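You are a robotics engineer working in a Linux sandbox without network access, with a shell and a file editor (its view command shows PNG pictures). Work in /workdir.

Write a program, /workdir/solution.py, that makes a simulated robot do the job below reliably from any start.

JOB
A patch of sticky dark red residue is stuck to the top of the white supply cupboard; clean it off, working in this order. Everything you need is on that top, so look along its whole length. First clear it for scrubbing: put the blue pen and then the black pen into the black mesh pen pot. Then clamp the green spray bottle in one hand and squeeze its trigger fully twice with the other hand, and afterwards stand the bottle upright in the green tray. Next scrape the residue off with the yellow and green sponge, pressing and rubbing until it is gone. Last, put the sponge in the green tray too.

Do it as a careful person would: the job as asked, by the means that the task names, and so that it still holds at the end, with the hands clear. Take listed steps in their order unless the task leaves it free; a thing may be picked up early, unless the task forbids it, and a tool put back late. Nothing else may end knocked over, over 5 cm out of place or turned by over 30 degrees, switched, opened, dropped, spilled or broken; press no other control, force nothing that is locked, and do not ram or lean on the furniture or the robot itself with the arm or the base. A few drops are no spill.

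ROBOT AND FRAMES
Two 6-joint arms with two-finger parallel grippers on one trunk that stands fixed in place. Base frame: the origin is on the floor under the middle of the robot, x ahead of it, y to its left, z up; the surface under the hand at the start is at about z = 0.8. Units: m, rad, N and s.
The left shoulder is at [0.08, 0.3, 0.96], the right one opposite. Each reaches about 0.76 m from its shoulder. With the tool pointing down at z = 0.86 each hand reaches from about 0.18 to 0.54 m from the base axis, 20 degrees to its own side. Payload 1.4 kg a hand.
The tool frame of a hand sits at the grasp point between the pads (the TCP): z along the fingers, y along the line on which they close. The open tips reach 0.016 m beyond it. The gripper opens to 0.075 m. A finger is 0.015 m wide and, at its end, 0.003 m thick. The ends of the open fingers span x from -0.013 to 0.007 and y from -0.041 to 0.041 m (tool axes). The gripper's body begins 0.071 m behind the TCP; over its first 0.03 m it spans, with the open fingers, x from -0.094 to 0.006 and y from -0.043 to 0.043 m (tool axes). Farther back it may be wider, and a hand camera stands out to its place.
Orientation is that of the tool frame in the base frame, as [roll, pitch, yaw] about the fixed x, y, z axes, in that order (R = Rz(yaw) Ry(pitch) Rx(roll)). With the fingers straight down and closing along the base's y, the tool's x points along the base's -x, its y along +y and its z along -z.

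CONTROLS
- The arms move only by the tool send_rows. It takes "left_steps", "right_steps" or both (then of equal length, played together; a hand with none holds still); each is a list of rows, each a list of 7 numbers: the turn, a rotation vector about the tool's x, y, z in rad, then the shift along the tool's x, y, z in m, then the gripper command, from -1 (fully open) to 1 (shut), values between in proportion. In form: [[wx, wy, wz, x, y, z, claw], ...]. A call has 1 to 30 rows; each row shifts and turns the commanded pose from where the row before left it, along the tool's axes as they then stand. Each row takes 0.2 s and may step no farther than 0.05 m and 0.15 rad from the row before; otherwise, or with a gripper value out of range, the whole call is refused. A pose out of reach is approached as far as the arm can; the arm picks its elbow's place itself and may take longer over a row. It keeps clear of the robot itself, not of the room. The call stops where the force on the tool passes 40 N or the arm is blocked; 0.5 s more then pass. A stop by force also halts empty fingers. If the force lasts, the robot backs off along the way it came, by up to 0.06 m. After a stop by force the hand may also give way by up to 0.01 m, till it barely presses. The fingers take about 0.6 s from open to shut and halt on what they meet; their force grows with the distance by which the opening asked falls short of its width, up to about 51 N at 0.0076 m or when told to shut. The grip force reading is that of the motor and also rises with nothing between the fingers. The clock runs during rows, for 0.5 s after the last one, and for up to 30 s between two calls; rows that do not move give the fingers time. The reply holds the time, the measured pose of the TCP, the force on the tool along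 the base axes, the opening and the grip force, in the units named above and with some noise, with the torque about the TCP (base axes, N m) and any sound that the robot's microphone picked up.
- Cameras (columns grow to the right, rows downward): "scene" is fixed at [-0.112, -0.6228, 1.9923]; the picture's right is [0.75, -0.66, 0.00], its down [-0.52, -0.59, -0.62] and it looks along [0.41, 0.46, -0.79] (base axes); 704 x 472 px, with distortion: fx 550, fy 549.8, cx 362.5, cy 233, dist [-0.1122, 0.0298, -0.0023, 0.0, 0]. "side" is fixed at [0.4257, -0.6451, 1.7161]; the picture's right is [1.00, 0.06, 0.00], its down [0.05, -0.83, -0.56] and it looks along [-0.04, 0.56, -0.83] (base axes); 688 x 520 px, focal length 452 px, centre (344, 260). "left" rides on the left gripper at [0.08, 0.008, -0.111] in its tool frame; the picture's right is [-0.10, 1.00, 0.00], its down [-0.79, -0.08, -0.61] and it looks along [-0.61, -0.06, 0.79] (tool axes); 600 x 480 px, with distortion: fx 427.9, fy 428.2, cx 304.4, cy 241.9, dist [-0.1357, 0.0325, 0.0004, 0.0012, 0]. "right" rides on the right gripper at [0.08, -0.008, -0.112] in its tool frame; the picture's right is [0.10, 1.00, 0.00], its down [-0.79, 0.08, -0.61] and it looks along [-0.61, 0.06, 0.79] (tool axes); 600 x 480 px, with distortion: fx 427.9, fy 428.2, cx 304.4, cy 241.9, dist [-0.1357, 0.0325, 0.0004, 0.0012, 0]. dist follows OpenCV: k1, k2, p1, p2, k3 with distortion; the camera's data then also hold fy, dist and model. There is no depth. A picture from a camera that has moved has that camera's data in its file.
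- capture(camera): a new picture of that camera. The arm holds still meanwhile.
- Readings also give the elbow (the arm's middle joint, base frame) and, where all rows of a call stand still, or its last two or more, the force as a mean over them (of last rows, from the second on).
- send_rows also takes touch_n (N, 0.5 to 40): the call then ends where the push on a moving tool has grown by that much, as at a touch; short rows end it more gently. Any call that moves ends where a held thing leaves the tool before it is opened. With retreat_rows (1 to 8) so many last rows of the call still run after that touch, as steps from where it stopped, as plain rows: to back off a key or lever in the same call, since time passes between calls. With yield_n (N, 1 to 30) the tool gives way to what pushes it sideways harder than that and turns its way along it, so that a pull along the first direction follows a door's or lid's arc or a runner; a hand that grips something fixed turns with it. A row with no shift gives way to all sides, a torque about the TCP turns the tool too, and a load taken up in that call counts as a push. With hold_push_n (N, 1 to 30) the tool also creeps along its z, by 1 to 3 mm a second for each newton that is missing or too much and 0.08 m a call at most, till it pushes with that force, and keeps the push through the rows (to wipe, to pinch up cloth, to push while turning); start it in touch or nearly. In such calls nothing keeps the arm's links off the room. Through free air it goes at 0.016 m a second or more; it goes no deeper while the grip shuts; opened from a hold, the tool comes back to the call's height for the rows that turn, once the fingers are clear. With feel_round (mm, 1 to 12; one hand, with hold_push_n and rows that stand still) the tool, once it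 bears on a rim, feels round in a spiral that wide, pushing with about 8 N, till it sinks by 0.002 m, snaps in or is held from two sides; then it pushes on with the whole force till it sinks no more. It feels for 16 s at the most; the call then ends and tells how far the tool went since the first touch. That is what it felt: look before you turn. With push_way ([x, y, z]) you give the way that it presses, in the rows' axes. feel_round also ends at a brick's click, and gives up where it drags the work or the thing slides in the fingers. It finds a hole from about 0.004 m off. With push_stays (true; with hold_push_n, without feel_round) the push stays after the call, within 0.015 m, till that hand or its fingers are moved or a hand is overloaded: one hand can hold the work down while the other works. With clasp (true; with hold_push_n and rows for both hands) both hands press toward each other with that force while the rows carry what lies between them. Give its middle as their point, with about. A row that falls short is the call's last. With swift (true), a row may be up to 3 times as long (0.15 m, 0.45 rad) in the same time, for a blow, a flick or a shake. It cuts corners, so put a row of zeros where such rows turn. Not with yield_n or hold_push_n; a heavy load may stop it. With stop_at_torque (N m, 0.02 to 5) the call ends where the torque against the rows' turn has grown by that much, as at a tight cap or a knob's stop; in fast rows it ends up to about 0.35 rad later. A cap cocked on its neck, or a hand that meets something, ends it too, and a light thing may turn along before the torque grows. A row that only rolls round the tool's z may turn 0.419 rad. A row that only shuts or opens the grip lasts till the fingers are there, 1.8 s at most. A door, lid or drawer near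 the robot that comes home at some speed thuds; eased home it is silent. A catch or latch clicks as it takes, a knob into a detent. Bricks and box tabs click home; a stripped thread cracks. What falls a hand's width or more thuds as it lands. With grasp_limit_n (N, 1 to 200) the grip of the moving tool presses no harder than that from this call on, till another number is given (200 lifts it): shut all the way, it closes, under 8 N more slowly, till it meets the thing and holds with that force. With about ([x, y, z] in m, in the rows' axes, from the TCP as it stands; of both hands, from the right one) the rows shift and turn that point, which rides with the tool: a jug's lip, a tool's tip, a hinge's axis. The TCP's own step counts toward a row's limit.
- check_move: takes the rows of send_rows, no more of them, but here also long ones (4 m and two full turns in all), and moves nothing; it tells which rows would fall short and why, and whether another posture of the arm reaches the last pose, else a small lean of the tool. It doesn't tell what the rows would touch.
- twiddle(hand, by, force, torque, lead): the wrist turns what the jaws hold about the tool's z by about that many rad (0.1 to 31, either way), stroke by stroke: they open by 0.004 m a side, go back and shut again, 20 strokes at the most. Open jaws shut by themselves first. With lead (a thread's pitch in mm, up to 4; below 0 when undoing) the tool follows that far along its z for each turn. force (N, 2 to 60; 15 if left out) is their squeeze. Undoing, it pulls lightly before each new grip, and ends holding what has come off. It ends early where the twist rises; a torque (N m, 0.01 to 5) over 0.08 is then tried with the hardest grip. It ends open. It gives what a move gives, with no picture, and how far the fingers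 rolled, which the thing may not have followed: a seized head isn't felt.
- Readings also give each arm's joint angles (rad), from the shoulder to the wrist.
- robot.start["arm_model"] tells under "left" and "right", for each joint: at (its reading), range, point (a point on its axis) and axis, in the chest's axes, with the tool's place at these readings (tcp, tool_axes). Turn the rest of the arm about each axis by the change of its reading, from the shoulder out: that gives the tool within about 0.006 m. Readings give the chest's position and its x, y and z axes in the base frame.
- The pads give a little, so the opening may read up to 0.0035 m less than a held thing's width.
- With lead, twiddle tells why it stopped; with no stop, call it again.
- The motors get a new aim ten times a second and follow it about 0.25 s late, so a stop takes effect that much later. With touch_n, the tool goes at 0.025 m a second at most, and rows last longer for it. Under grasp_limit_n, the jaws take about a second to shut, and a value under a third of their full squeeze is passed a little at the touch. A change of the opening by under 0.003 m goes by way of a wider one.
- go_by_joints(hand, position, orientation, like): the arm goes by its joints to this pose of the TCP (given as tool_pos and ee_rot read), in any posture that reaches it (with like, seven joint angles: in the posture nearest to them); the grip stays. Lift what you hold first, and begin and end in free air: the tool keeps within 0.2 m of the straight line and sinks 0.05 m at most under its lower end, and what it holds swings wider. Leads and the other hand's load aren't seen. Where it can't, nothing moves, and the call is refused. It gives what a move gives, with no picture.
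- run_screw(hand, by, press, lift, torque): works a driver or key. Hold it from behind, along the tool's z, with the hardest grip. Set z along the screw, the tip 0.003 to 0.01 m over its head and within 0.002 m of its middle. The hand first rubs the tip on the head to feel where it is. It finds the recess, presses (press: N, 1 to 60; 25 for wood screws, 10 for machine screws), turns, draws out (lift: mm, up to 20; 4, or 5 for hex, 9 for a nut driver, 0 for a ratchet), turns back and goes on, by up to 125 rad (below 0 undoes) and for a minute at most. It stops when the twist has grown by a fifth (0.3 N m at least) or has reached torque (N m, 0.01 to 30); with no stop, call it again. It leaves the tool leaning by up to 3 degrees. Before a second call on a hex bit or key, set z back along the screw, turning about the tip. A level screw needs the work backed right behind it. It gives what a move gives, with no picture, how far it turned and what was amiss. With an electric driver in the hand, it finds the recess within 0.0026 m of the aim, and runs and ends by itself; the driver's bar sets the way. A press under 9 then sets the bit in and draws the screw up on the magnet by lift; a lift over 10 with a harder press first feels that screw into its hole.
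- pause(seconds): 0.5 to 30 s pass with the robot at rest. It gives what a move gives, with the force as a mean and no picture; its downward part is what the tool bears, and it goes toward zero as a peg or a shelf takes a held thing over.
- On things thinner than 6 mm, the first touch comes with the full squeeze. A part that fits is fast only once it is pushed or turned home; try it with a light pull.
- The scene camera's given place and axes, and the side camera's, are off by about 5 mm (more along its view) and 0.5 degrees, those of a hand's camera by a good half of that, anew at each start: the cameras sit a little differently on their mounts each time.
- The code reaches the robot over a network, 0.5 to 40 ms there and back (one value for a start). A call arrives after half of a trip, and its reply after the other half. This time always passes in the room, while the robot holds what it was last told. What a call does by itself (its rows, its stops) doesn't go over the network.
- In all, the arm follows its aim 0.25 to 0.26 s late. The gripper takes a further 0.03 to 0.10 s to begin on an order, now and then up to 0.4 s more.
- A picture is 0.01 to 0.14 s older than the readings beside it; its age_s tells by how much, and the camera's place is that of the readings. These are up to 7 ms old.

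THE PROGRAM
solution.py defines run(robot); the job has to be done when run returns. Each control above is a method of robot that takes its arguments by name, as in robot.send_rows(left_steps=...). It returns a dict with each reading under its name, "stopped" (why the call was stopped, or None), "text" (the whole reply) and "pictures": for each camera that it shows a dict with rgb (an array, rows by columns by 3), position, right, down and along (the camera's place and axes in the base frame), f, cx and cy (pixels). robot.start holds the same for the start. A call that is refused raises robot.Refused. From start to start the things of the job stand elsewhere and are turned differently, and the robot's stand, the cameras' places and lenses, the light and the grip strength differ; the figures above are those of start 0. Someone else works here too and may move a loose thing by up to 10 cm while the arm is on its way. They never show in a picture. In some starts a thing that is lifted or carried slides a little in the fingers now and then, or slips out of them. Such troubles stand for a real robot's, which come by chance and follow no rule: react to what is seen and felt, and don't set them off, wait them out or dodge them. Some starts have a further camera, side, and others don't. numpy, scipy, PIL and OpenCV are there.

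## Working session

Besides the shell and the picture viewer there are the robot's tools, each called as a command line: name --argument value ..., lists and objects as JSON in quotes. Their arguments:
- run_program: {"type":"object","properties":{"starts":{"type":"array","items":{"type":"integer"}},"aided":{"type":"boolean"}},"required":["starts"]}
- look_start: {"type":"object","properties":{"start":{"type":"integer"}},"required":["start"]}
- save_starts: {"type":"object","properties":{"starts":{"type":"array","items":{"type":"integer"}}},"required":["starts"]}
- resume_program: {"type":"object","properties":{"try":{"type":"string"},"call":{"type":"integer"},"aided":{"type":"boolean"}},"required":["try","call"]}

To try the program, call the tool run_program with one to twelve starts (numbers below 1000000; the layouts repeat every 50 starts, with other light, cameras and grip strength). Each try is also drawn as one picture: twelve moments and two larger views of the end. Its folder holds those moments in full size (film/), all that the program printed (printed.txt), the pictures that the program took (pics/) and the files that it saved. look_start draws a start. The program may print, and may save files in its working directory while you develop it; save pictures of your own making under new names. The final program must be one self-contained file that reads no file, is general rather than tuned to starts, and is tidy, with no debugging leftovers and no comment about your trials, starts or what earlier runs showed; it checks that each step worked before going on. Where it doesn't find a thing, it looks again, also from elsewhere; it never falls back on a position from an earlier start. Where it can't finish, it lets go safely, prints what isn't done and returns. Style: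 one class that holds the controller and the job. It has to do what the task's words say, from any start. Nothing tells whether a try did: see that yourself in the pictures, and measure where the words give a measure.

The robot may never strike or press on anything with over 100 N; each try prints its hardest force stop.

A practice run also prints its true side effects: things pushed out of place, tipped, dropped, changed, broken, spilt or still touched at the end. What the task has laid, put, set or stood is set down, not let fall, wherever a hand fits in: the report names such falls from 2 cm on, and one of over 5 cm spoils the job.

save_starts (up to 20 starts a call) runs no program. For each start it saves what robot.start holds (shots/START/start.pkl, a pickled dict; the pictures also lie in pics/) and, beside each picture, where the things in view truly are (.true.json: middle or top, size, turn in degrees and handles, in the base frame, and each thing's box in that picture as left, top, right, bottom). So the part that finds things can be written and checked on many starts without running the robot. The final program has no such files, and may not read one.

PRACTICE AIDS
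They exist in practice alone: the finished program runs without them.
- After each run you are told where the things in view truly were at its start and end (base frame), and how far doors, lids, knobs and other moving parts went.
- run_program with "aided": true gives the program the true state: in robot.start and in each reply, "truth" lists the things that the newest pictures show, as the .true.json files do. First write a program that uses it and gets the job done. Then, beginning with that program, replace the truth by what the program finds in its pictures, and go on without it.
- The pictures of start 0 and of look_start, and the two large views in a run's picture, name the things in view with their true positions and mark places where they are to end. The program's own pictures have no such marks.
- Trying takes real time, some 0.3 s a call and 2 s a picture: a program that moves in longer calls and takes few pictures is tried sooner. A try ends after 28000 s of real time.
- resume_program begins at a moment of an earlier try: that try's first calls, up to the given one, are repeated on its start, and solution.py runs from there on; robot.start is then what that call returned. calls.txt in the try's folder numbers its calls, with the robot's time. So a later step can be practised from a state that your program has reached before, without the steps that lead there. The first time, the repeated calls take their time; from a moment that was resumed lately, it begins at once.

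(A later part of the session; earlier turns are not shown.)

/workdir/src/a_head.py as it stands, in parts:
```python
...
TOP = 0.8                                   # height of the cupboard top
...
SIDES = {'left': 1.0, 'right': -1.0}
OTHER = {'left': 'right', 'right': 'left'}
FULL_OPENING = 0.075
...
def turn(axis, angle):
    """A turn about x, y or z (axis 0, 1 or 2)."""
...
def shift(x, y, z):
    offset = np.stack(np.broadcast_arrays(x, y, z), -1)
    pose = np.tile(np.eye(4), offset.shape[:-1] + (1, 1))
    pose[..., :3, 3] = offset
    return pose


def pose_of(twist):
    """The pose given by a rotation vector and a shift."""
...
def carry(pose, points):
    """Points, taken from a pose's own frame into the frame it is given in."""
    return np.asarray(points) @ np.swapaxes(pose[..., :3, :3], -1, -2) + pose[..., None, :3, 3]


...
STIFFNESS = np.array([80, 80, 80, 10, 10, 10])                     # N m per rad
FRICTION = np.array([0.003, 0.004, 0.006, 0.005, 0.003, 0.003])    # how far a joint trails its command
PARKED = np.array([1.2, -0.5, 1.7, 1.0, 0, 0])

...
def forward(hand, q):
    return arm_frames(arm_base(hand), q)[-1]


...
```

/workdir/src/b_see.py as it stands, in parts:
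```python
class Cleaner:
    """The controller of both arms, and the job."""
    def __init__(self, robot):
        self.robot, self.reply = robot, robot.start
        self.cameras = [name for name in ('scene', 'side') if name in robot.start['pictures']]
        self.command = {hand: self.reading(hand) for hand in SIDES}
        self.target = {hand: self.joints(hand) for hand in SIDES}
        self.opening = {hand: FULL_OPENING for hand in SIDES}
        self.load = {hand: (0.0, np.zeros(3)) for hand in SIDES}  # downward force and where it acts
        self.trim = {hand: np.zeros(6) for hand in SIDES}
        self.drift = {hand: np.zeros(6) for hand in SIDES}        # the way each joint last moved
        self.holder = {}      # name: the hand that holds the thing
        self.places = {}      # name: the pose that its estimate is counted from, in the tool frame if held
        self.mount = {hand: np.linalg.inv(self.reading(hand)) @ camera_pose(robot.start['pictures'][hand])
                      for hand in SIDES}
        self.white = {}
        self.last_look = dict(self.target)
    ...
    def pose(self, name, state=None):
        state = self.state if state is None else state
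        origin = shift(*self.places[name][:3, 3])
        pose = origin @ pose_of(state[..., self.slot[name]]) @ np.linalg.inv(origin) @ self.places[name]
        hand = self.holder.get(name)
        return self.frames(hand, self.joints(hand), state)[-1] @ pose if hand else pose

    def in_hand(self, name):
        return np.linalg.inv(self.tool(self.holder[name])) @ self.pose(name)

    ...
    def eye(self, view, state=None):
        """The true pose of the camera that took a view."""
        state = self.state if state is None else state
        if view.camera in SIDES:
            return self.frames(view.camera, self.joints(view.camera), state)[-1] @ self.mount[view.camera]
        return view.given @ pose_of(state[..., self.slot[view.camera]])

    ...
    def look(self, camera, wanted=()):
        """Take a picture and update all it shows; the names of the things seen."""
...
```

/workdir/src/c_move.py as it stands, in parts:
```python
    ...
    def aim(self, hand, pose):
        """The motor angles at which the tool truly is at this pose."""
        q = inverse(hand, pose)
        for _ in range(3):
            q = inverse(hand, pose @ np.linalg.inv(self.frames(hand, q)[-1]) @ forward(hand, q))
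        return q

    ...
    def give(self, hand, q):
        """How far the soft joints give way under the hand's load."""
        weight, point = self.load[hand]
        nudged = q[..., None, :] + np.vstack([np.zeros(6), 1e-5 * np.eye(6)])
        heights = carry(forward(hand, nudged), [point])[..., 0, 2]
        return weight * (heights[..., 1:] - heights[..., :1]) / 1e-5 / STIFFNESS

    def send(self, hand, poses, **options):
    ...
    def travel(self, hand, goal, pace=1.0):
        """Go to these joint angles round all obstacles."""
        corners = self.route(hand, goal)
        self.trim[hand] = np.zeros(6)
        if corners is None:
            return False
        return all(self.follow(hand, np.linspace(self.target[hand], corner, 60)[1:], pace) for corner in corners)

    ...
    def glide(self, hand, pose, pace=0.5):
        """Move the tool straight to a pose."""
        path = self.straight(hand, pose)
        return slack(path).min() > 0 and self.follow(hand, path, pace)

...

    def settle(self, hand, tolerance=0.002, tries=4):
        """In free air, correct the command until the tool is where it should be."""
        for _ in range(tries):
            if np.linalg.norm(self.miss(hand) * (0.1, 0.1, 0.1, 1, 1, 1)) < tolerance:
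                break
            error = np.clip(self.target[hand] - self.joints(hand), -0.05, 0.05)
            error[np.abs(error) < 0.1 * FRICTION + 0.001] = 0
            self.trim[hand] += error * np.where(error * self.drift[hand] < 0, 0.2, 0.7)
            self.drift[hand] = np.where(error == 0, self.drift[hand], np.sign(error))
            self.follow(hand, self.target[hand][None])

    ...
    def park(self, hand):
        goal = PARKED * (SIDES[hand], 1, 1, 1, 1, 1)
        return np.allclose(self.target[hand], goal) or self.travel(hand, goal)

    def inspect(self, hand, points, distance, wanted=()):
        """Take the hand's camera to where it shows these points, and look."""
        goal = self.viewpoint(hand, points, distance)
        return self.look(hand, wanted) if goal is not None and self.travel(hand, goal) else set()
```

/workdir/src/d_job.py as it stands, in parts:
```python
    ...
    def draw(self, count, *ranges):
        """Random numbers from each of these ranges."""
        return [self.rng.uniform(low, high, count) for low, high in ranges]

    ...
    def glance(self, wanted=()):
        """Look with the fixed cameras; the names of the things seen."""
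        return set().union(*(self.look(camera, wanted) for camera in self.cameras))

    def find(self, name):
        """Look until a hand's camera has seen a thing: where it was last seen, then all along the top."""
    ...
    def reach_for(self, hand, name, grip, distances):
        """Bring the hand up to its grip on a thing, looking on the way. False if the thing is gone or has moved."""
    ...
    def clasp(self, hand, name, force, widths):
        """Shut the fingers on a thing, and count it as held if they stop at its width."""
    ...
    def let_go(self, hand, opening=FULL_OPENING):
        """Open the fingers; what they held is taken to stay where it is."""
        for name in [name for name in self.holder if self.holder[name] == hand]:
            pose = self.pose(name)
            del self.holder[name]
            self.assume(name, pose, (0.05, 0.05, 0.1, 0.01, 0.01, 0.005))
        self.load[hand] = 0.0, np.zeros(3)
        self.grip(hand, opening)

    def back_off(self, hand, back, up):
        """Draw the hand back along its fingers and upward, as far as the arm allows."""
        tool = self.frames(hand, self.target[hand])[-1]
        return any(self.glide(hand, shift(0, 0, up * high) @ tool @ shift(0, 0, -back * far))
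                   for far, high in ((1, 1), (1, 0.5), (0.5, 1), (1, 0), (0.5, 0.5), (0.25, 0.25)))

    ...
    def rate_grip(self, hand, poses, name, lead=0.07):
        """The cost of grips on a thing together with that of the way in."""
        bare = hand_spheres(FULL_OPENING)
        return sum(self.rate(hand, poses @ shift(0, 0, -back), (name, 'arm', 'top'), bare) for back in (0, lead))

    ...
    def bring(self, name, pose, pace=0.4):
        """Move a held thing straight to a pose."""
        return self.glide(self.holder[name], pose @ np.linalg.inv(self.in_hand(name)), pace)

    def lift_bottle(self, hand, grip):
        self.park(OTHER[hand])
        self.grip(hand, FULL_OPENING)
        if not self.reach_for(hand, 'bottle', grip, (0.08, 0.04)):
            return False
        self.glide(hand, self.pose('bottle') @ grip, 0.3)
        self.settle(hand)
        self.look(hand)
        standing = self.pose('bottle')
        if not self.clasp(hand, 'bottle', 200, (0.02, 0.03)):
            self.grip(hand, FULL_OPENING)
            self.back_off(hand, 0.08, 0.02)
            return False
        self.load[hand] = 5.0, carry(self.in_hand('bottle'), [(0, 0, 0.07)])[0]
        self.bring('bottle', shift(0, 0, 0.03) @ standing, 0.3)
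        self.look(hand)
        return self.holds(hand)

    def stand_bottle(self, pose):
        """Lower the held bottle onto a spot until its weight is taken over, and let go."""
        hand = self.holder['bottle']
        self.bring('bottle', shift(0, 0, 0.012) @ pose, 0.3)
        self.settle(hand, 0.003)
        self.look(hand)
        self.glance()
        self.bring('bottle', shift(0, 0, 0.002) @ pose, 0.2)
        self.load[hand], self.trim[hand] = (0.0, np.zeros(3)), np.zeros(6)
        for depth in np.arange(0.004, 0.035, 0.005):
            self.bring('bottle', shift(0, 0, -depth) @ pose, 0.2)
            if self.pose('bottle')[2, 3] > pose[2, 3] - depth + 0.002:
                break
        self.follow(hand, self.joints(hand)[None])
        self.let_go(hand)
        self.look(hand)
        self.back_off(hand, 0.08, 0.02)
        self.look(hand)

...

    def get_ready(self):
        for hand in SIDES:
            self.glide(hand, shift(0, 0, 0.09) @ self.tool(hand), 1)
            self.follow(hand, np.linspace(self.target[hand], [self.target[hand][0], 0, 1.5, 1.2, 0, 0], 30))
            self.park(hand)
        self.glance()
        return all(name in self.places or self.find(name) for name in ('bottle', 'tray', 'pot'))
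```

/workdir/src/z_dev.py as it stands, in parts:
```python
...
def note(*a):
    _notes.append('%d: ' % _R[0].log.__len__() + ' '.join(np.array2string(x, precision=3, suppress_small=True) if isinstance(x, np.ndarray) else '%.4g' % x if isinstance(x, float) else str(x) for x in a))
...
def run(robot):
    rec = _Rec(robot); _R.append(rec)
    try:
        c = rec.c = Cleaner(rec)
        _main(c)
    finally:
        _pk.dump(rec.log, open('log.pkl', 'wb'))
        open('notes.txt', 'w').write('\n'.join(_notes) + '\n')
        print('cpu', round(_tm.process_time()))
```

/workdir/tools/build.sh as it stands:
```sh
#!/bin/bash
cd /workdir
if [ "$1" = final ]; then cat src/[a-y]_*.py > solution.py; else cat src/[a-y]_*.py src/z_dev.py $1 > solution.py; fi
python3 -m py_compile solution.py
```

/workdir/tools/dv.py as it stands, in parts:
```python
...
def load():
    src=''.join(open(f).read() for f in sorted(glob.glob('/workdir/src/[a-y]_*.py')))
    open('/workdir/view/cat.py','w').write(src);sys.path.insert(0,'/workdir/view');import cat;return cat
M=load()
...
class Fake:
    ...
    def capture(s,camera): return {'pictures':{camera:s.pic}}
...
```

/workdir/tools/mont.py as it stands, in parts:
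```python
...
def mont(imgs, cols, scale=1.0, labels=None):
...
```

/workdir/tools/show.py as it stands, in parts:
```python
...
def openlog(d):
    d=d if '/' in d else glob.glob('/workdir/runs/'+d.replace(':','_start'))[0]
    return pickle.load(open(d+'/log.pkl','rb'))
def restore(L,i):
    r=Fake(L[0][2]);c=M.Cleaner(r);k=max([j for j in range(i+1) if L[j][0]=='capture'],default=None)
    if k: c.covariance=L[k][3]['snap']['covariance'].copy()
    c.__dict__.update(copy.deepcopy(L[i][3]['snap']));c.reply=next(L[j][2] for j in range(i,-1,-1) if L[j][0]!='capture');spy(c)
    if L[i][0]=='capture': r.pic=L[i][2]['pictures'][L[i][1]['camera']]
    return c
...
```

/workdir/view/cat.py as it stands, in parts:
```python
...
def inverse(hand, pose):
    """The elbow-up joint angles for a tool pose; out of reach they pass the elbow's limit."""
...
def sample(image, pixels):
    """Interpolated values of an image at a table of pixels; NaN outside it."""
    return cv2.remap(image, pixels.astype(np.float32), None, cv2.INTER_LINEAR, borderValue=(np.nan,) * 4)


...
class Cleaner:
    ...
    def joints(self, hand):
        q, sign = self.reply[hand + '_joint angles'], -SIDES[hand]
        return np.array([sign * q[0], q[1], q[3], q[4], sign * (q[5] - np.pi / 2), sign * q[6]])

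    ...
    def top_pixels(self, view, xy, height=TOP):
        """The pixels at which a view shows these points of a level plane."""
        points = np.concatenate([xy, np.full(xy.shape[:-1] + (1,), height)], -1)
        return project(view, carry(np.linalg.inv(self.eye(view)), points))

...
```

```bash
cd /workdir; cat runs/014_start2/notes.txt; python3 tools/show.py 014:2 9 124 | cut -c1-230
```

```text
27: blue pen cost 0.06463
51: black pen cost 1.782
66: [(np.float64(0.6), 'left'), (np.float64(0.4), 'left'), (np.float64(0.6), 'left'), (np.float64(1.7), 'right'), (np.float64(3.1), 'right'), (np.float64(inf), 'right')]
80: squeeze at [ 0.485 -0.005  0.83 ] -0.6298 0.3257
90: reach True
94: 0.0525 0.2511, 1.2084]
right joints allow a turn about the tool's z of: [1.92, -1.92]
chest position: [0.0001, 0.0, 0.9601]
chest axes: [[1.0, 0.0, -0.0001], [0.0, 1.0, 0.0], [0.0001, 0.0, 1.0]]
heard: click
98: 0.0524 0.2565, 1.2078]
right joints allow a turn about the tool's z of: [1.92, -1.92]
chest position: [0.0001, 0.0, 0.9601]
chest axes: [[1.0, 0.0, -0.0001], [0.0, 1.0, 0.0], [0.0001, 0.0, 1.0]]
heard: click
105: spot [0.663 0.135 0.803] -0.3732 0.005358
9 l 11 travel<inspect<find<stow_pen t22 [0.297 0.309 0.936] miss [1 0 0] op 0.0749 gf 0 F [3 0 3] 
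10 PIC left inspect<find<stow_pen :: pot -2 -0 -0 | blu 0 -1 0 | bla 1 3 -0 
11 l 3 grip<stow_pen t24 [0.3   0.305 0.941] miss [ 1 -1  0] op 0.0401 gf 0 F [1 1 2] 
12 l 15 travel<reach_for<stow_pen t31 [0.408 0.38  0.886] miss [0 1 1] op 0.0401 gf 0 F [-4 -3  0] 
13 PIC left reach_for<stow_pen :: blu 1 -0 0 
14 l 5 glide<reach_for<stow_pen t33 [0.412 0.372 0.842] miss [1 2 2] op 0.0401 gf 0 F [-1  0  2] 
15 PIC left reach_for<stow_pen ::  
16 l 9 travel<inspect<find<stow_pen t37 [0.365 0.185 1.029] miss [ 0 -1 -3] op 0.0401 gf 0 F [ 1  0 -1] 
17 PIC left inspect<find<stow_pen :: pot -1 -0 -0 | blu 1 4 -0 | bla 2 3 -0 
18 l 3 grip<stow_pen t39 [0.366 0.185 1.031] miss [ 0 -1 -2] op 0.0401 gf 0 F [ 0  1 -1] 
19 l 8 travel<reach_for<stow_pen t45 [0.442 0.332 0.885] miss [0 0 1] op 0.0401 gf 0 F [-2 -2  0] 
20 PIC left reach_for<stow_pen :: blu 2 3 -0 
21 l 5 glide<reach_for<stow_pen t47 [0.446 0.325 0.842] miss [1 2 2] op 0.0401 gf 0 F [0 1 2] 
22 PIC left reach_for<stow_pen :: blu 2 3 -0 
23 l 4 glide<stow_pen t48 [0.446 0.32  0.822] miss [0 2 8] op 0.0401 gf 0 F [-2  2  5] 
24 l 3 grip<clasp<stow_pen t52 [0.445 0.319 0.822] miss [-1  1  8] op 0.0109 gf 25 F [-1  1  5] 
25 l 5 glide<back_off<stow_pen t53 [0.445 0.32  0.86 ] miss [-1  0 -4] op 0.0109 gf 25 F [ 1  0 -2] 
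26 PIC left stow_pen :: blu* 3 5 1 
27 l 14 travel<stow_pen t59 [0.631 0.335 1.062] miss [-1  0 -8] op 0.0109 gf 25 F [-1  1 -3] 
28 l 8 travel<stow_pen t61 [0.678 0.345 1.053] miss [-2  1  2] op 0.0109 gf 25 F [-5  0 -1] 
29 PIC left stow_pen :: blu* 8 -1 10 t80/80 
30 PIC scene glance<stow_pen :: tra 0 -1 0 | spo -0 -4 0 | pot -0 -0 -0 | blu* 1 1 5 t77/80 | bla 3 3 0 
31 PIC side glance<stow_pen :: tra 1 -1 0 | bot 0 -1 0 | spo -0 -3 0 | pot -0 -0 -0 | blu* 1 -0 3 t79/80 
32 l 3 glide<stow_pen t64 [0.679 0.344 1.045] miss [-2  0  3] op 0.0109 gf 24 F [-6  0 -1] 
33 l 8 glide<stow_pen t66 [0.664 0.343 0.938] miss [1 0 4] op 0.0109 gf 25 F [0 0 2] 
34 PIC left stow_pen :: pot -0 -0 -0 | blu* 4 -2 1 t80/82 
35 l 3 grip<let_go<stow_pen t67 [0.666 0.342 0.937] miss [0 0 3] op 0.0403 gf 0 F [0 0 2] 
36 l 7 glide<back_off<stow_pen t69 [0.622 0.337 1.006] miss [ 2 -1 -5] op 0.0403 gf 0 F [ 4  1 -1] 
37 PIC left stow_pen ::  
38 l 14 travel<inspect<stow_pen t74 [0.509 0.391 1.034] miss [ 1  1 -4] op 0.0403 gf 0 F [ 2 -1 -2] 
39 PIC left inspect<stow_pen :: tra 2 -2 0 | pot 1 -1 -0 | blu -15 7 17 t77/55 | bla 5 2 0 
40 l 9 travel<inspect<find<stow_pen t78 [0.361 0.398 1.021] miss [0 1 3] op 0.0403 gf 0 F [-3 -2 -3] 
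41 PIC left inspect<find<stow_pen :: tra 3 -3 0 | bot 3 -3 0 | spo 2 -5 0 | blu -14 5 17 t77/55 | bla 5 1 -0 
42 l 3 grip<stow_pen t80 [0.358 0.402 1.02 ] miss [0 2 3] op 0.0403 gf 0 F [-3 -2 -1] 
43 l 12 travel<reach_for<stow_pen t86 [0.498 0.178 0.888] miss [ 1 -1  3] op 0.0403 gf 0 F [-10   6  -1] 
44 PIC left reach_for<stow_pen :: bla 5 0 -0 
45 l 5 glide<reach_for<stow_pen t88 [0.5   0.182 0.843] miss [ 0 -1  3] op 0.0403 gf 0 F [1 0 2] 
46 PIC left reach_for<stow_pen :: bla 6 1 -0 
47 l 4 glide<stow_pen t89 [0.502 0.185 0.819] miss [ 0 -1  5] op 0.0403 gf 0 F [-3  1  2] 
48 l 3 grip<clasp<stow_pen t92 [0.499 0.187 0.819] miss [-4  1  5] op 0.0086 gf 15 F [-3  1  3] 
49 l 5 glide<back_off<stow_pen t94 [0.5   0.184 0.859] miss [-2  0 -5] op 0.0084 gf 41 F [ 0  1 -2] 
50 PIC left stow_pen :: bla* 6 -1 0 t0/36 
51 l 16 travel<stow_pen t100 [0.59  0.202 1.021] miss [ 2  1 -6] op 0.0084 gf 41 F [ 2 -1 -3] 
52 l 6 travel<stow_pen t102 [0.685 0.325 1.049] miss [2 0 6] op 0.0084 gf 41 F [3 1 3] 
53 PIC left stow_pen :: bla* 6 -1 -1 t79/83 
54 PIC scene glance<stow_pen :: tra 3 -4 0 | bot 3 -3 0 | spo 3 -6 0 | pot 3 -2 -0 | bla* 3 -2 -1 t80/83 
55 PIC side glance<stow_pen :: tra 3 -3 0 | bot 3 -3 0 | spo 2 -5 0 | pot 2 -2 0 | bla* 3 -2 -1 t80/83 
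56 l 3 glide<stow_pen t105 [0.682 0.325 1.038] miss [ 0 -1  4] op 0.0084 gf 40 F [ 1 -1  0] 
57 l 8 glide<stow_pen t107 [0.666 0.341 0.929] miss [1 1 3] op 0.0084 gf 41 F [-1  0  2] 
58 PIC left stow_pen :: pot -9 -2 0 UNSEEN
59 l 3 grip<let_go<stow_pen t109 [0.665 0.335 0.927] miss [0 1 0] op 0.0404 gf 0 F [2 0 1] 
60 l 7 glide<back_off<stow_pen t110 [0.628 0.364 0.995] miss [ 1  2 -7] op 0.0404 gf 0 F [4 2 0] 
61 PIC left stow_pen ::  
62 l 21 travel<inspect<stow_pen t116 [0.545 0.328 1.068] miss [ 0  1 -5] op 0.0404 gf 0 F [-2  0 -4] 
63 PIC left inspect<stow_pen :: pot -9 -2 0 
64 l 13 travel<inspect<find t121 [ 0.266 -0.017  1.031] miss [ 1  2 -1] op 0.0404 gf 0 F [2 0 0] 
65 PIC left inspect<find :: tra 6 -3 0 | bot 5 -3 0 | spo 5 -4 0 
66 l 3 grip<lift_bottle<squeeze t128 [ 0.26  -0.021  1.024] miss [ 0  2 -2] op 0.0750 gf 0 F [ 2 -2  2] 
67 l 9 travel<reach_for<lift_bottle<squeeze t130 [ 0.417 -0.003  1.037] miss [-1  1  0] op 0.0750 gf 0 F [ 2 -2  2] 
68 PIC left reach_for<lift_bottle<squeeze :: bot 5 -3 0 
69 l 4 glide<reach_for<lift_bottle<squeeze t132 [ 0.453 -0.001  1.025] miss [-2  3  2] op 0.0750 gf 0 F [-2  4 -1] 
70 PIC left reach_for<lift_bottle<squeeze :: bot 5 -3 0 
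71 l 5 glide<lift_bottle<squeeze t134 [ 0.492 -0.001  1.011] miss [-1  2  1] op 0.0750 gf 0 F [-4  5  0] 
72 l 3 settle<lift_bottle<squeeze t135 [ 0.493 -0.004  1.012] miss [ 0 -1  2] op 0.0750 gf 0 F [ 0 -1  2] 
73 l 3 settle<lift_bottle<squeeze t136 [ 0.493 -0.     1.008] miss [ 0  2 -1] op 0.0750 gf 0 F [-1  0  1] 
74 l 3 settle<lift_bottle<squeeze t137 [ 0.492 -0.002  1.008] miss [ 0  1 -2] op 0.0750 gf 0 F [-2  2  1] 
75 l 3 settle<lift_bottle<squeeze t138 [ 0.493 -0.004  1.009] miss [ 0 -1  0] op 0.0750 gf 0 F [-2  2 -1] 
76 PIC left lift_bottle<squeeze :: bot 5 -3 0 
77 l 3 grip<clasp<lift_bottle<squeeze t140 [ 0.494 -0.002  1.009] miss [ 0 -1  0] op 0.0238 gf 58 F [-2  2  0] 
78 l 8 glide<bring<lift_bottle<squeeze t142 [ 0.494 -0.002  1.029] miss [  0   1 -10] op 0.0238 gf 58 F [ 0  0 -9] 
79 PIC left lift_bottle<squeeze :: bot* 5 -2 1 
80 l 15 glide<bring<squeeze t147 [ 0.487 -0.005  1.034] miss [ 2  0 -6] op 0.0238 gf 58 F [ 2 -4 -5] 
81 l 3 settle<squeeze t148 [ 0.482 -0.003  1.031] miss [-3  1 -9] op 0.0238 gf 58 F [-1  0 -7] 
82 l 3 settle<squeeze t149 [ 0.486 -0.004  1.041] miss [1 1 1] op 0.0238 gf 58 F [ 3 -2 -6] 
83 PIC scene glance<squeeze :: tra 5 -3 0 | bot* 4 -1 2 | spo 5 -4 1 | wip 4 -3 -1 | pot 5 -2 0 
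84 PIC side glance<squeeze :: tra 5 -3 0 | bot* 4 -2 0 | wip 4 -4 -1 | pot 5 -2 0 
85 r 3 grip<squeeze t152 [ 0.156 -0.55   1.158] miss [-1  0 -1] op 0.0752 gf 0 F [0 0 0] 
86 r 20 travel<reach_for<squeeze t156 [ 0.452 -0.075  0.988] miss [ 0 -1  1] op 0.0752 gf 0 F [0 0 4] 
87 PIC right reach_for<squeeze :: bot* 4 -1 0 
88 r 4 glide<reach_for<squeeze t158 [ 0.472 -0.046  0.991] miss [-1  1  2] op 0.0752 gf 0 F [-4 -2  1] 
89 PIC right reach_for<squeeze :: bot* 4 -1 -1 
90 r 5 glide<squeeze t160 [ 0.492 -0.019  0.989] miss [-1 -1 -2] op 0.0752 gf 0 F [-5 -4  1] 
91 r 3 settle<squeeze t161 [ 0.493 -0.018  0.99 ] miss [-1  0 -1] op 0.0752 gf 0 F [-3 -4  1] 
92 PIC right squeeze :: bot* 3 -4 0 
93 r 3 grip<squeeze t163 [ 0.49  -0.016  0.992] miss [-2  3  0] op 0.0525 gf 57 F [-3 -4  2]  heard: click
94 PIC right squeeze ::  UNSEEN
95 r 3 grip<squeeze t165 [ 0.493 -0.021  0.992] miss [ 1 -2  1] op 0.0746 gf 0 F [ 0 -2  0] 
96 PIC right squeeze :: bot* 3 -4 -0 
97 r 3 grip<squeeze t167 [ 0.489 -0.017  0.991] miss [-3  3  1] op 0.0524 gf 58 F [-1  0  0]  heard: click
98 PIC right squeeze :: bot* 3 -4 0 
99 r 3 grip<squeeze t169 [ 0.493 -0.022  0.991] miss [ 1 -3  0] op 0.0746 gf 0 F [0 0 1] 
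100 PIC right squeeze :: bot* 3 -4 0 
101 r 6 glide<back_off<squeeze t171 [ 0.446 -0.083  0.986] miss [ 1  1 -2] op 0.0746 gf 0 F [ 4  3 -1] 
102 r 20 travel<park<squeeze t176 [ 0.155 -0.552  1.153] miss [ 1  0 -3] op 0.0746 gf 0 F [ 2  0 -5] 
103 PIC scene glance<squeeze :: tra 5 -3 0 | bot* 3 -4 -1 | spo 5 -4 1 | wip 4 -3 -1 | pot 5 -2 0 
104 PIC side glance<squeeze :: tra 5 -3 0 | bot* 4 -3 -0 | wip 4 -3 -1 | pot 5 -2 0 
105 l 6 glide<bring<squeeze t179 [ 0.485 -0.002  1.083] miss [ 0  3 -2] op 0.0238 gf 58 F [-1  2 -9] 
106 l 16 glide<bring<squeeze t183 [0.661 0.136 1.086] miss [-2  1  3] op 0.0238 gf 58 F [-8  2 -8] 
107 PIC scene glance<squeeze :: tra 5 -3 0 | bot* 4 -0 1 | pot 5 -2 0 
108 PIC side glance<squeeze :: tra 5 -3 1 | bot* 5 -2 -0 
109 l 9 glide<bring<stand_bottle<squeeze t187 [0.664 0.136 1.028] miss [1 0 3] op 0.0238 gf 58 F [ 0  0 -4] 
110 PIC left stand_bottle<squeeze :: bot* 5 -2 0 
111 PIC scene glance<stand_bottle<squeeze :: tra 5 -3 1 | bot* 5 -2 -0 | pot 5 -2 0 
112 PIC side glance<stand_bottle<squeeze :: tra 5 -3 1 | bot* 5 -3 -1 
113 l 4 glide<bring<stand_bottle<squeeze t190 [0.664 0.136 1.02 ] miss [1 0 4] op 0.0238 gf 58 F [-2  1 -4] 
114 l 10 glide<bring<stand_bottle<squeeze t192 [0.663 0.135 1.01 ] miss [0 0 1] op 0.0238 gf 58 F [-1  0  1] 
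115 l 3 glide<bring<stand_bottle<squeeze t194 [0.664 0.136 1.009] miss [1 1 5] op 0.0238 gf 58 F [ 4 -1  3] 
116 l 3 stand_bottle<squeeze t195 [0.664 0.136 1.01 ] miss [0 0 1] op 0.0238 gf 58 F [-1  0  0] 
117 l 3 grip<let_go<stand_bottle<squeeze t196 [0.664 0.136 1.01 ] miss [0 0 1] op 0.0744 gf 0 F [-2  0 -2] 
118 PIC left stand_bottle<squeeze :: bot 4 -3 -3 
119 l 7 glide<back_off<stand_bottle<squeeze t198 [0.596 0.164 1.053] miss [ 2  0 -3] op 0.0744 gf 0 F [ 8 -2  1] 
120 PIC left stand_bottle<squeeze ::  
121 l 18 travel<park t203 [0.158 0.556 1.166] miss [1 1 1] op 0.0744 gf 0 F [ 2  0 -1] 
122 PIC scene glance :: tra 5 -3 1 | bot 5 -4 -3 | spo 5 -5 1 | pot 5 -2 0 
123 PIC side glance :: tra 5 -3 1 | bot 6 -3 -1 
```

```bash
cd /workdir; python3 - <<'E'
p='/workdir/src/c_move.py';s=open(p).read()
s=s.replace('''        weight, point = self.load[hand]
        nudged = q[..., None, :] + np.vstack([np.zeros(6), 1e-5 * np.eye(6)])
        heights = carry(forward(hand, nudged), [point])[..., 0, 2]
        return weight * (heights[..., 1:] - heights[..., :1]) / 1e-5 / STIFFNESS
''','''        force, point = self.load[hand]
        nudged = q[..., None, :] + np.vstack([np.zeros(6), 1e-5 * np.eye(6)])
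        work = carry(forward(hand, nudged), [point])[..., 0, :] @ force
        return (work[..., 1:] - work[..., :1]) / 1e-5 / STIFFNESS
''').replace("tolerance=0.002, tries=4","tolerance=0.003, tries=3")
open(p,'w').write(s)
p='/workdir/src/b_see.py';s=open(p).read()
s=s.replace("self.load = {hand: (0.0, np.zeros(3)) for hand in SIDES}  # downward force and where it acts","self.load = {hand: NO_LOAD for hand in SIDES}             # the force the hand exerts, and where")
open(p,'w').write(s)
p='/workdir/src/a_head.py';s=open(p).read()
s=s.replace("PARKED = ","NO_LOAD = np.zeros((2, 3))\nPARKED = ")
open(p,'w').write(s)
p='/workdir/src/d_job.py';s=open(p).read()
s=s.replace("self.load[hand] = 0.0, np.zeros(3)","self.load[hand] = NO_LOAD").replace("(0.0, np.zeros(3)), np.zeros(6)","NO_LOAD, np.zeros(6)").replace("self.load[hand] = 5.0, carry","self.load[hand] = (0, 0, 5.5), carry")
a=s.index("    def get_ready")
s=s[:a]+'''    # ------------------------------------------------------------ the sponge

    def sponge_grips(self, flipped, tilt):
        """Grips across the sponge's width, the fingers leaning away from the camera."""
        return (turn(2, np.pi * flipped) @ shift(0, 0, 0.008) @ turn(0, np.pi) @ turn(1, -tilt) @ shift(0.003, 0, -0.016))

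    def lift_sponge(self, hand, force):
        self.park(OTHER[hand])
        self.grip(hand, FULL_OPENING)
        flipped, tilt = self.draw(200, (-1, 1), (0.1, 0.5))
        grips = self.sponge_grips(flipped < 0, tilt)
        cost = self.rate_grip(hand, self.pose('sponge') @ grips, 'sponge') + 3 * np.abs(tilt - 0.3)
        grip = grips[cost.argmin()]
        if not np.isfinite(cost.min()) or not self.reach_for(hand, 'sponge', grip, (0.08, 0.04)):
            return False
        self.glide(hand, self.pose('sponge') @ grip @ shift(0, 0, -0.03), 0.3)
        self.settle(hand)
        self.glide(hand, self.pose('sponge') @ grip, 0.3)
        self.look(hand)
        taken = self.clasp(hand, 'sponge', force, (0.01, 0.066))
        self.look(hand)
        self.back_off(hand, 0, 0.04)
        self.look(hand)
        return taken

'''+s[a:]
open(p,'w').write(s)
p='/workdir/src/z_dev.py';s=open(p).read()
s=s.replace("""        c = rec.c = Cleaner(rec)
""","""        if 'RESUME' in globals():
            L = _pk.load(open('/workdir/runs/%s/log.pkl' % RESUME[0], 'rb')); i = RESUME[1]
            rec.start = L[0][2]; rec.log[0] = L[0]; c = rec.c = Cleaner(rec)
            c.covariance = [e for e in L[:i + 1] if e[0] == 'capture'][-1][3]['snap']['covariance']
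            c.__dict__.update(L[i][3]['snap']); c.reply = robot.start
            for h in SIDES:
                if np.ndim(c.load[h][0]) == 0: c.load[h] = NO_LOAD
                for row in L[i][1].get(h + '_steps', []): c.command[h] = c.command[h] @ pose_of(row[:6])
        else:
            c = rec.c = Cleaner(rec)
""")
open(p,'w').write(s)
E
cat > tools/x_sponge.py <<'E'
RESUME=('014_start2',121)
def _main(c):
    c.glance(); h='right'
    note(c.find('sponge'), c.lift_sponge(h,8))
    spot=shift(.489,-.1,TOP)@turn(2,np.pi)
    if c.in_hand('sponge')[0,0]<0: spot=spot@turn(2,np.pi)
    c.travel(h,c.aim(h,shift(0,0,.04)@spot@np.linalg.inv(c.in_hand('sponge'))))
    c.glance()
    c.inspect('left',np.array([[.489,-.1,.8],[.44,-.15,.8],[.53,-.05,.85]]),.3)
    for N in (4,8):
        c.bring('sponge',spot)
        P=carry(c.in_hand('sponge'),[(0,0,0)])[0]
        c.load[h]=(0,0,-N),P
        c.bring('sponge',spot)
        c.look('left')
        for d in [(0,.04),(0,-.04),(0,.04),(0,0),(.04,0),(-.04,0),(.04,0),(0,0)]:
            c.bring('sponge',shift(*d,0)@spot,.4)
        c.look('left'); c.look(h)
        c.load[h]=NO_LOAD
        c.bring('sponge',shift(0,0,.03)@spot); c.bring('sponge',shift(-.05,-.12,.05)@spot)
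        c.look('left'); c.look(h)
        c.bring('sponge',shift(0,0,.03)@spot)
E
tools/build.sh tools/x_sponge.py; sed -n 119,123p runs/014_start2/calls.txt | cut -c1-150
```

```text
119 198.5 s send_rows
120 198.6 s capture
121 202.9 s send_rows
122 202.9 s capture
123 203.5 s capture
```

resume_program --try "014_start2" --call 121 --aided true

```text
start 2: the program ran to its end; ended at 296 s after 58 calls; force stops 0; side effects: sponge is still touched; picture: runs/015_start2/film.png
truly, at the start (base frame, m): pen middle [0.426, 0.318, 0.805], turned -73.0 degrees; pen pot middle [0.665, 0.341, 0.849], turned -31.0 degrees; pen middle [0.51, 0.224, 0.805], turned -109.0 degrees; small spray bottle middle [0.498, 0.0, 0.912], turned -180.0 degrees; small spray bottle trigger middle [0.529, 0.0, 0.98], turned to -0.0 degrees (shut 0.0, open 20.0); returns tray top [0.678, 0.078, 0.803], turned 2.0 degrees; sponge middle [0.527, -0.317, 0.816]; returns tray middle [0.678, 0.078, 0.825], turned -178.0 degrees; whiteboard wiper middle [0.67, -0.3, 0.814], turned -180.0 degrees; left supply cupboard door middle [0.375, 0.199, 0.541], turned to 0.0 degrees (shut 0.0, open 108.0); right supply cupboard door middle [0.375, -0.199, 0.541], turned to 0.0 degrees (shut 0.0, open 108.0); packed tray middle [0.526, 0.6, 0.755], turned -90.0 degrees
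truly, at the end (base frame, m): pen middle [0.674, 0.338, 0.862], turned -172.0 degrees; pen pot middle [0.668, 0.341, 0.849], turned -31.0 degrees; pen middle [0.657, 0.33, 0.864], turned -72.0 degrees; small spray bottle middle [0.666, 0.137, 0.915], turned 158.0 degrees; small spray bottle trigger middle [0.695, 0.126, 0.983], turned to -0.0 degrees (shut 0.0, open 20.0); returns tray top [0.678, 0.078, 0.803], turned 2.0 degrees; sponge middle [0.437, -0.179, 0.819]; returns tray middle [0.678, 0.078, 0.825], turned -178.0 degrees; whiteboard wiper middle [0.67, -0.3, 0.814], turned -180.0 degrees; right supply cupboard door middle [0.375, -0.199, 0.541], turned to 0.0 degrees (shut 0.0, open 108.0)
truly, parts that move: small spray bottle trigger turns from 0 (shut) to 20 (open) degrees: -0 at the start, -0 to 20 on the way, -0 at the end; left supply cupboard door turns from 0 (shut) to 108 (open) degrees: 0 at the start, 0 to 0 on the way, 0 at the end; right supply cupboard door turns from 0 (shut) to 108 (open) degrees: 0 at the start, 0 to 0 on the way, 0 at the end
cpu 16
```

```bash
cd /workdir; python3 tools/show.py 015:2 3 60 | cut -c1-170; python3 tools/show.py 015:2 pics 3:60 -r -h -s.6
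```

```text
3 r 14 travel<inspect<find t210 [ 0.42  -0.385  0.976] miss [-2  1  0] op 0.0744 gf 0 F [-5  1 -2] 
4 PIC right inspect<find :: tra 5 -3 1 | spo 4 -4 1 | wip 4 -4 -1 
5 r 3 grip<lift_sponge t211 [ 0.424 -0.386  0.977] miss [-1  0  1] op 0.0744 gf 0 F [-4  1 -1] 
6 r 11 travel<reach_for<lift_sponge t214 [ 0.516 -0.349  0.903] miss [ 1 -1  3] op 0.0744 gf 0 F [-11   2  -3] 
7 PIC right reach_for<lift_sponge :: tra 4 -3 1 | spo 4 -4 1 | wip 3 -3 -1 
8 r 5 glide<reach_for<lift_sponge t216 [ 0.522 -0.338  0.864] miss [1 0 3] op 0.0744 gf 0 F [2 0 2] 
9 PIC right reach_for<lift_sponge :: spo 4 -4 1 | wip 3 -3 -1 
10 r 3 glide<lift_sponge t217 [ 0.525 -0.335  0.857] miss [3 0 5] op 0.0744 gf 0 F [-7  1  1] 
11 r 3 settle<lift_sponge t218 [ 0.522 -0.335  0.852] miss [0 1 1] op 0.0744 gf 0 F [-3  0  0] 
12 r 5 glide<lift_sponge t220 [ 0.526 -0.328  0.823] miss [-2 -1  0] op 0.0744 gf 0 F [ 4 -1  1] 
13 PIC right lift_sponge :: spo 4 -4 1 
14 r 3 grip<clasp<lift_sponge t223 [ 0.525 -0.326  0.821] miss [-2  1 -3] op 0.0518 gf 6 F [-3  0  0] 
15 PIC right lift_sponge :: spo* 4 -5 -0 | wip 3 -3 -1 
16 r 5 glide<back_off<lift_sponge t225 [ 0.525 -0.326  0.854] miss [ -3   1 -10] op 0.0520 gf 6 F [-1 -1 -3] 
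17 PIC right lift_sponge :: spo* 2 -6 -0 | wip 3 -3 -1 
18 r 12 travel t228 [ 0.481 -0.098  0.858] miss [-1  1 -4] op 0.0520 gf 6 F [ 0  0 -1] 
19 PIC scene glance :: tra 5 -3 0 | bot 6 -3 -1 | spo* 0 -4 0 | wip 3 -3 -1 | pot 4 -1 0 
20 PIC side glance :: tra 5 -3 0 | bot 6 -3 -1 | wip 3 -3 -1 UNSEEN
21 l 28 travel<inspect t236 [0.489 0.032 0.957] miss [0 2 3] op 0.0749 gf 0 F [-4  2  0] 
22 PIC left inspect :: wip 3 -3 -1 UNSEEN
23 r 5 glide<bring t239 [ 0.482 -0.098  0.826] miss [1 2 4] op 0.0520 gf 6 F [-1  0  1] 
24 r 4 glide<bring t240 [ 0.48  -0.098  0.82 ] miss [-1  1 -2] op 0.0521 gf 5 F [1 1 4] 
25 PIC left  :: wip 3 -3 -1 UNSEEN
26 r 5 glide<bring t242 [ 0.479 -0.079  0.819] miss [ -3 -20  -3] op 0.0520 gf 5 F [-6 -6  3]  right hand out of reach, approached as far as the arm can: r
27 r 7 glide<bring t244 [ 0.48  -0.097  0.82 ] miss [-1 42 -2] op 0.0440 gf 6 F [-1  6  7] 
28 r 7 glide<bring t246 [ 0.479 -0.086  0.819] miss [ -3 -27  -4] op 0.0440 gf 5 F [-4 -7  7]  right hand out of reach, approached as far as the arm can: r
29 r 5 glide<bring t247 [ 0.479 -0.088  0.818] miss [-2 11 -5] op 0.0443 gf 7 F [ 4  2 12] 
30 r 7 glide<bring t249 [ 0.485 -0.09   0.817] miss [-37   9  -5] op 0.0443 gf 7 F [-9 -4 12] 
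31 r 11 glide<bring t252 [ 0.473 -0.087  0.818] miss [32 12 -5] op 0.0445 gf 8 F [8 0 6] 
32 r 11 glide<bring t255 [ 0.483 -0.088  0.816] miss [-39  11  -6] op 0.0447 gf 8 F [-10  -4  12] 
33 r 7 glide<bring t256 [ 0.478 -0.085  0.818] miss [-4 14 -5] op 0.0445 gf 9 F [ 6  0 11] 
34 PIC left  :: wip 3 -3 -1 UNSEEN
35 PIC right  ::  UNSEEN
36 r 5 glide<bring t260 [ 0.471 -0.086  0.824] miss [-10  13 -28] op 0.0442 gf 7 F [ 0  0 -2] 
37 r 11 glide<bring t262 [ 0.421 -0.204  0.842] miss [-11  15 -30] op 0.0442 gf 7 F [4 2 0] 
38 PIC left  :: wip 3 -3 -1 UNSEEN
39 PIC right  ::  UNSEEN
40 r 11 glide<bring t266 [ 0.47  -0.083  0.829] miss [-12  16 -24] op 0.0442 gf 8 F [-4 -3  0] 
41 r 4 glide<bring t267 [ 0.472 -0.079  0.818] miss [-10  20  -4] op 0.0446 gf 8 F [2 1 9] 
42 r 5 glide<bring t269 [ 0.471 -0.08   0.816] miss [-10  18  -6] op 0.0446 gf 8 F [-5 -2 17] 
43 PIC left  :: wip 3 -3 -1 UNSEEN
44 r 5 glide<bring t271 [ 0.47  -0.077  0.816] miss [-12 -18  -7] op 0.0441 gf 6 F [-6 -9 16]  right hand out of reach, approached as far as the arm can: r
45 r 7 glide<bring t273 [ 0.472 -0.089  0.817] miss [-10  50  -5] op 0.0405 gf 5 F [-2  6 22] 
46 r 7 glide<bring t275 [ 0.47  -0.077  0.816] miss [-12 -18  -7] op 0.0406 gf 6 F [-3 -8 22]  right hand out of reach, approached as far as the arm can: r
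47 r 6 glide<bring t277 [ 0.469 -0.084  0.812] miss [-13  15 -11] op 0.0414 gf 9 F [-1  2 29] 
48 r 7 glide<bring t279 [ 0.474 -0.083  0.809] miss [-49  15 -13] op 0.0414 gf 9 F [-8 -1 30] 
49 r 11 glide<bring t281 [ 0.463 -0.081  0.812] miss [ 22  18 -11] op 0.0414 gf 9 F [ 2 -1 26] 
50 r 11 glide<bring t284 [ 0.474 -0.084  0.809] miss [-48  15 -13] op 0.0414 gf 9 F [-8  0 31] 
51 r 7 glide<bring t286 [ 0.468 -0.083  0.811] miss [-14  15 -12] op 0.0414 gf 8 F [-2  0 29] 
52 PIC left  :: wip 3 -3 -1 UNSEEN
53 PIC right  ::  UNSEEN
54 r 6 glide<bring t289 [ 0.471 -0.083  0.817] miss [-11  16 -36] op 0.0414 gf 9 F [-4 -3 10] 
55 r 11 glide<bring t292 [ 0.428 -0.197  0.818] miss [ -4  22 -55] op 0.0414 gf 9 F [4 3 2] 
56 PIC left  :: wip 3 -3 -1 UNSEEN
57 PIC right  ::  UNSEEN
58 r 11 glide<bring t296 [ 0.431 -0.174  0.819] miss [-52 -75 -34] op 0.0301 gf 6 F [ -8 -16  16] 
```

View /workdir/view/a.png

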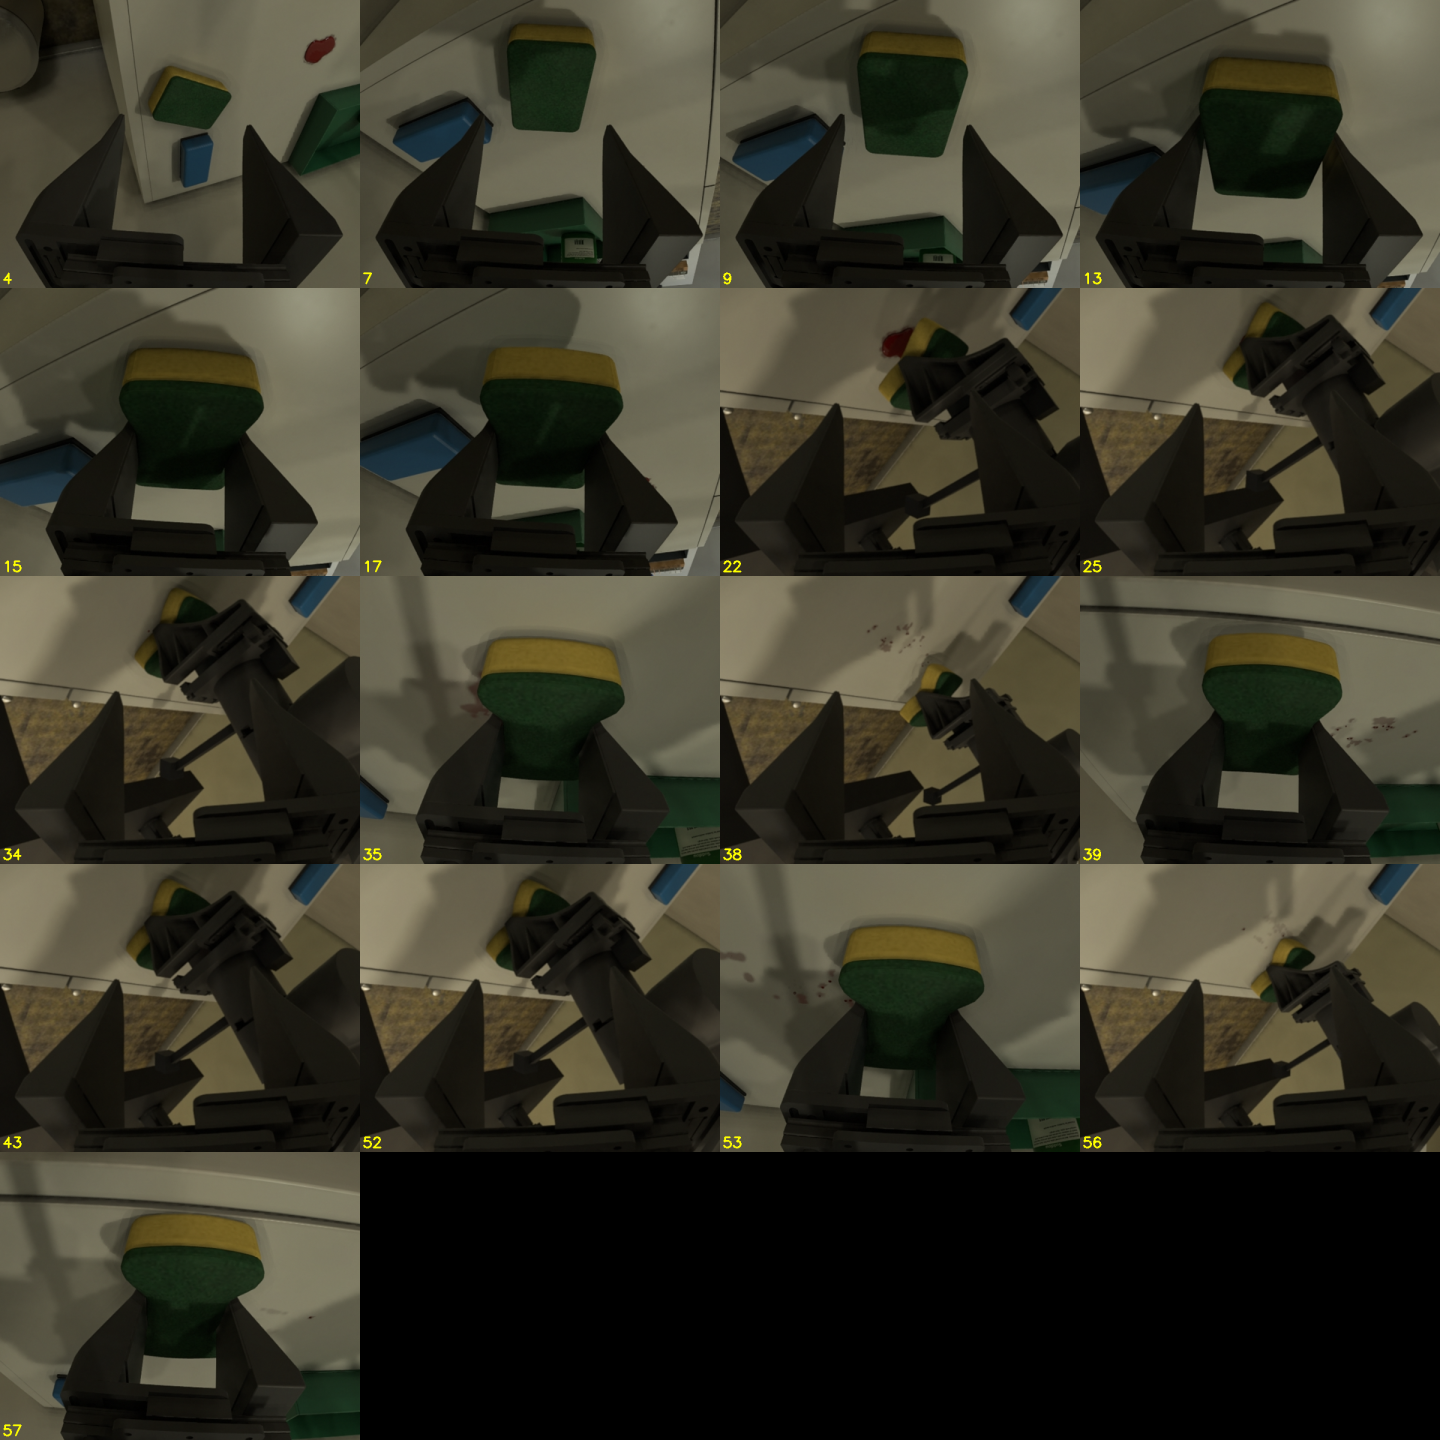

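```bash
cd /workdir; python3 - <<'E'
import sys;sys.path.insert(0,'/workdir/tools')
from show import *
L=openlog('015:2')
for i in (26,28,44): print([l for l in L[i][2]['text'].split('\n') if 'reach' in l])
print(L[26][2]['text']); print(L[26][2].keys())
c=restore(L,26);cmd=c.command['right']
for row in L[26][1]['right_steps']: cmd=cmd@M.pose_of(row[:6]);print(M.inverse('right',cmd),cmd[:3,3])
for i in range(23,40):
    if L[i][0]!='capture':
        c=restore(L,i);print(i,c.joints('right'),c.target['right'])
E
```

```text
['right hand out of reach, approached as far as the arm can: row 4 (row 4: the arm would meet the other arm; short by 0.006 m and 0.0 rad)']
['right hand out of reach, approached as far as the arm can: row 6 (row 6: the arm would meet the other arm; short by 0.009 m and 0.0 rad)']
['right hand out of reach, approached as far as the arm can: row 3 (row 3: the arm would meet the other arm; short by 0.006 m and 0.0 rad)']
time: 242.0
left_tool_pos: [0.4897, 0.0332, 0.9519]
left_ee_rot: [2.56, 0.297, 0.609]
left_ft_force: [-5.0, 1.9, -1.0]
left_torque: [0.03, 0.04, 0.03]
left_opening: 0.0749
left_grasp_force: 0.0
left_joint angles: [0.473, 0.476, 0.0, 1.452, 0.78, 1.077, -1.861]
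left_elbow: [0.1887, 0.2342, 1.1973]
right_tool_pos: [0.4788, -0.0757, 0.8182]
right_ee_rot: [-3.136, 0.25, 3.133]
right_ft_force: [-5.6, -5.6, 2.7]
right_torque: [0.04, -0.08, 0.04]
right_opening: 0.052
right_grasp_force: 5.1
right_joint angles: [0.492, 0.853, 0.0, 1.244, 0.827, 1.695, 0.487]
right_elbow: [0.2536, -0.1961, 1.1306]
right hand out of reach, approached as far as the arm can: row 4 (row 4: the arm would meet the other arm; short by 0.006 m and 0.0 rad)
right joints allow a turn about the tool's z of: [1.571, 0.0]
chest position: [-0.0, 0.0, 0.9601]
chest axes: [[1.0, 0.0, 0.0], [0.0, 1.0, 0.0], [0.0, 0.0, 1.0]]
dict_keys(['stopped', 'text', 'time', 'left_tool_pos', 'left_ee_rot', 'left_ft_force', 'left_torque', 'left_opening', 'left_grasp_force', 'left_joint angles', 'left_elbow', 'right_tool_pos', 'right_ee_rot', 'right_ft_force', 'right_torque', 'right_opening', 'right_grasp_force', 'right_joint angles', 'right_elbow', 'right hand out of reach, approached as far as the arm can', "right joints allow a turn about the tool's z of", 'chest position', 'chest axes', 'truth', 'pictures'])
[0.448 0.822 1.349 0.764 0.089 0.443] [ 0.473 -0.097  0.806]
[0.472 0.846 1.307 0.789 0.095 0.466] [ 0.472 -0.085  0.806]
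[0.5   0.876 1.252 0.817 0.102 0.493] [ 0.472 -0.071  0.806]
[0.515 0.895 1.219 0.834 0.106 0.508] [ 0.472 -0.063  0.805]
[0.52  0.901 1.208 0.839 0.107 0.512] [ 0.472 -0.06   0.805]
23 [0.443 0.782 1.347 0.749 0.082 0.442] [0.442 0.789 1.349 0.746 0.085 0.437]
24 [0.445 0.792 1.353 0.744 0.087 0.442] [0.442 0.789 1.349 0.746 0.085 0.437]
26 [0.492 0.853 1.244 0.827 0.124 0.487] [0.517 0.87  1.203 0.821 0.104 0.51 ]
27 [ 0.407  0.74   1.456  0.627 -0.037  0.398] [0.361 0.725 1.462 0.689 0.063 0.359]
28 [0.483 0.852 1.248 0.834 0.131 0.476] [0.517 0.87  1.203 0.821 0.104 0.51 ]
29 [0.461 0.808 1.335 0.744 0.075 0.454] [0.442 0.789 1.349 0.746 0.085 0.437]
30 [0.436 0.955 1.066 0.984 0.024 0.419] [0.407 0.949 1.058 0.874 0.076 0.404]
31 [0.485 0.691 1.56  0.52  0.127 0.475] [0.482 0.656 1.58  0.654 0.095 0.477]
32 [0.44  0.958 1.063 0.991 0.021 0.422] [0.407 0.949 1.058 0.874 0.076 0.404]
33 [0.466 0.808 1.335 0.744 0.07  0.447] [0.442 0.789 1.349 0.746 0.085 0.437]
36 [0.464 0.805 1.311 0.803 0.054 0.452] [0.442 0.753 1.288 0.843 0.085 0.437]
37 [ 0.237  0.461  1.805  0.653 -0.011  0.244] [0.211 0.395 1.774 0.695 0.022 0.214]
```

```bash
cd /workdir; cat >> tools/show.py <<'E'
def rectified(L,i,centre,half=.1,res=.0005):
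    c=restore(L,i);v=c.capture(L[i][1]['camera']);g=np.mgrid[half:-half:-res,half:-half:-res].transpose(1,2,0)+centre
    im=M.sample(v.rgb,c.top_pixels(v,g));im=np.clip(np.nan_to_num(im[...,::-1])**.8*210,0,255).astype('uint8');cv2.putText(im,str(i),(4,20),0,.7,(0,255,255),2);return im
E
python3 - <<'E'
import sys;sys.path.insert(0,'/workdir/tools')
from show import *
L=openlog('015:2')
cv2.imwrite('view/a.png',mont([rectified(L,i,(.489,-.1),.08,.0004) for i in (4,35,38,39,53,56,57)],4,1))
E
```

```text
(no output)
```

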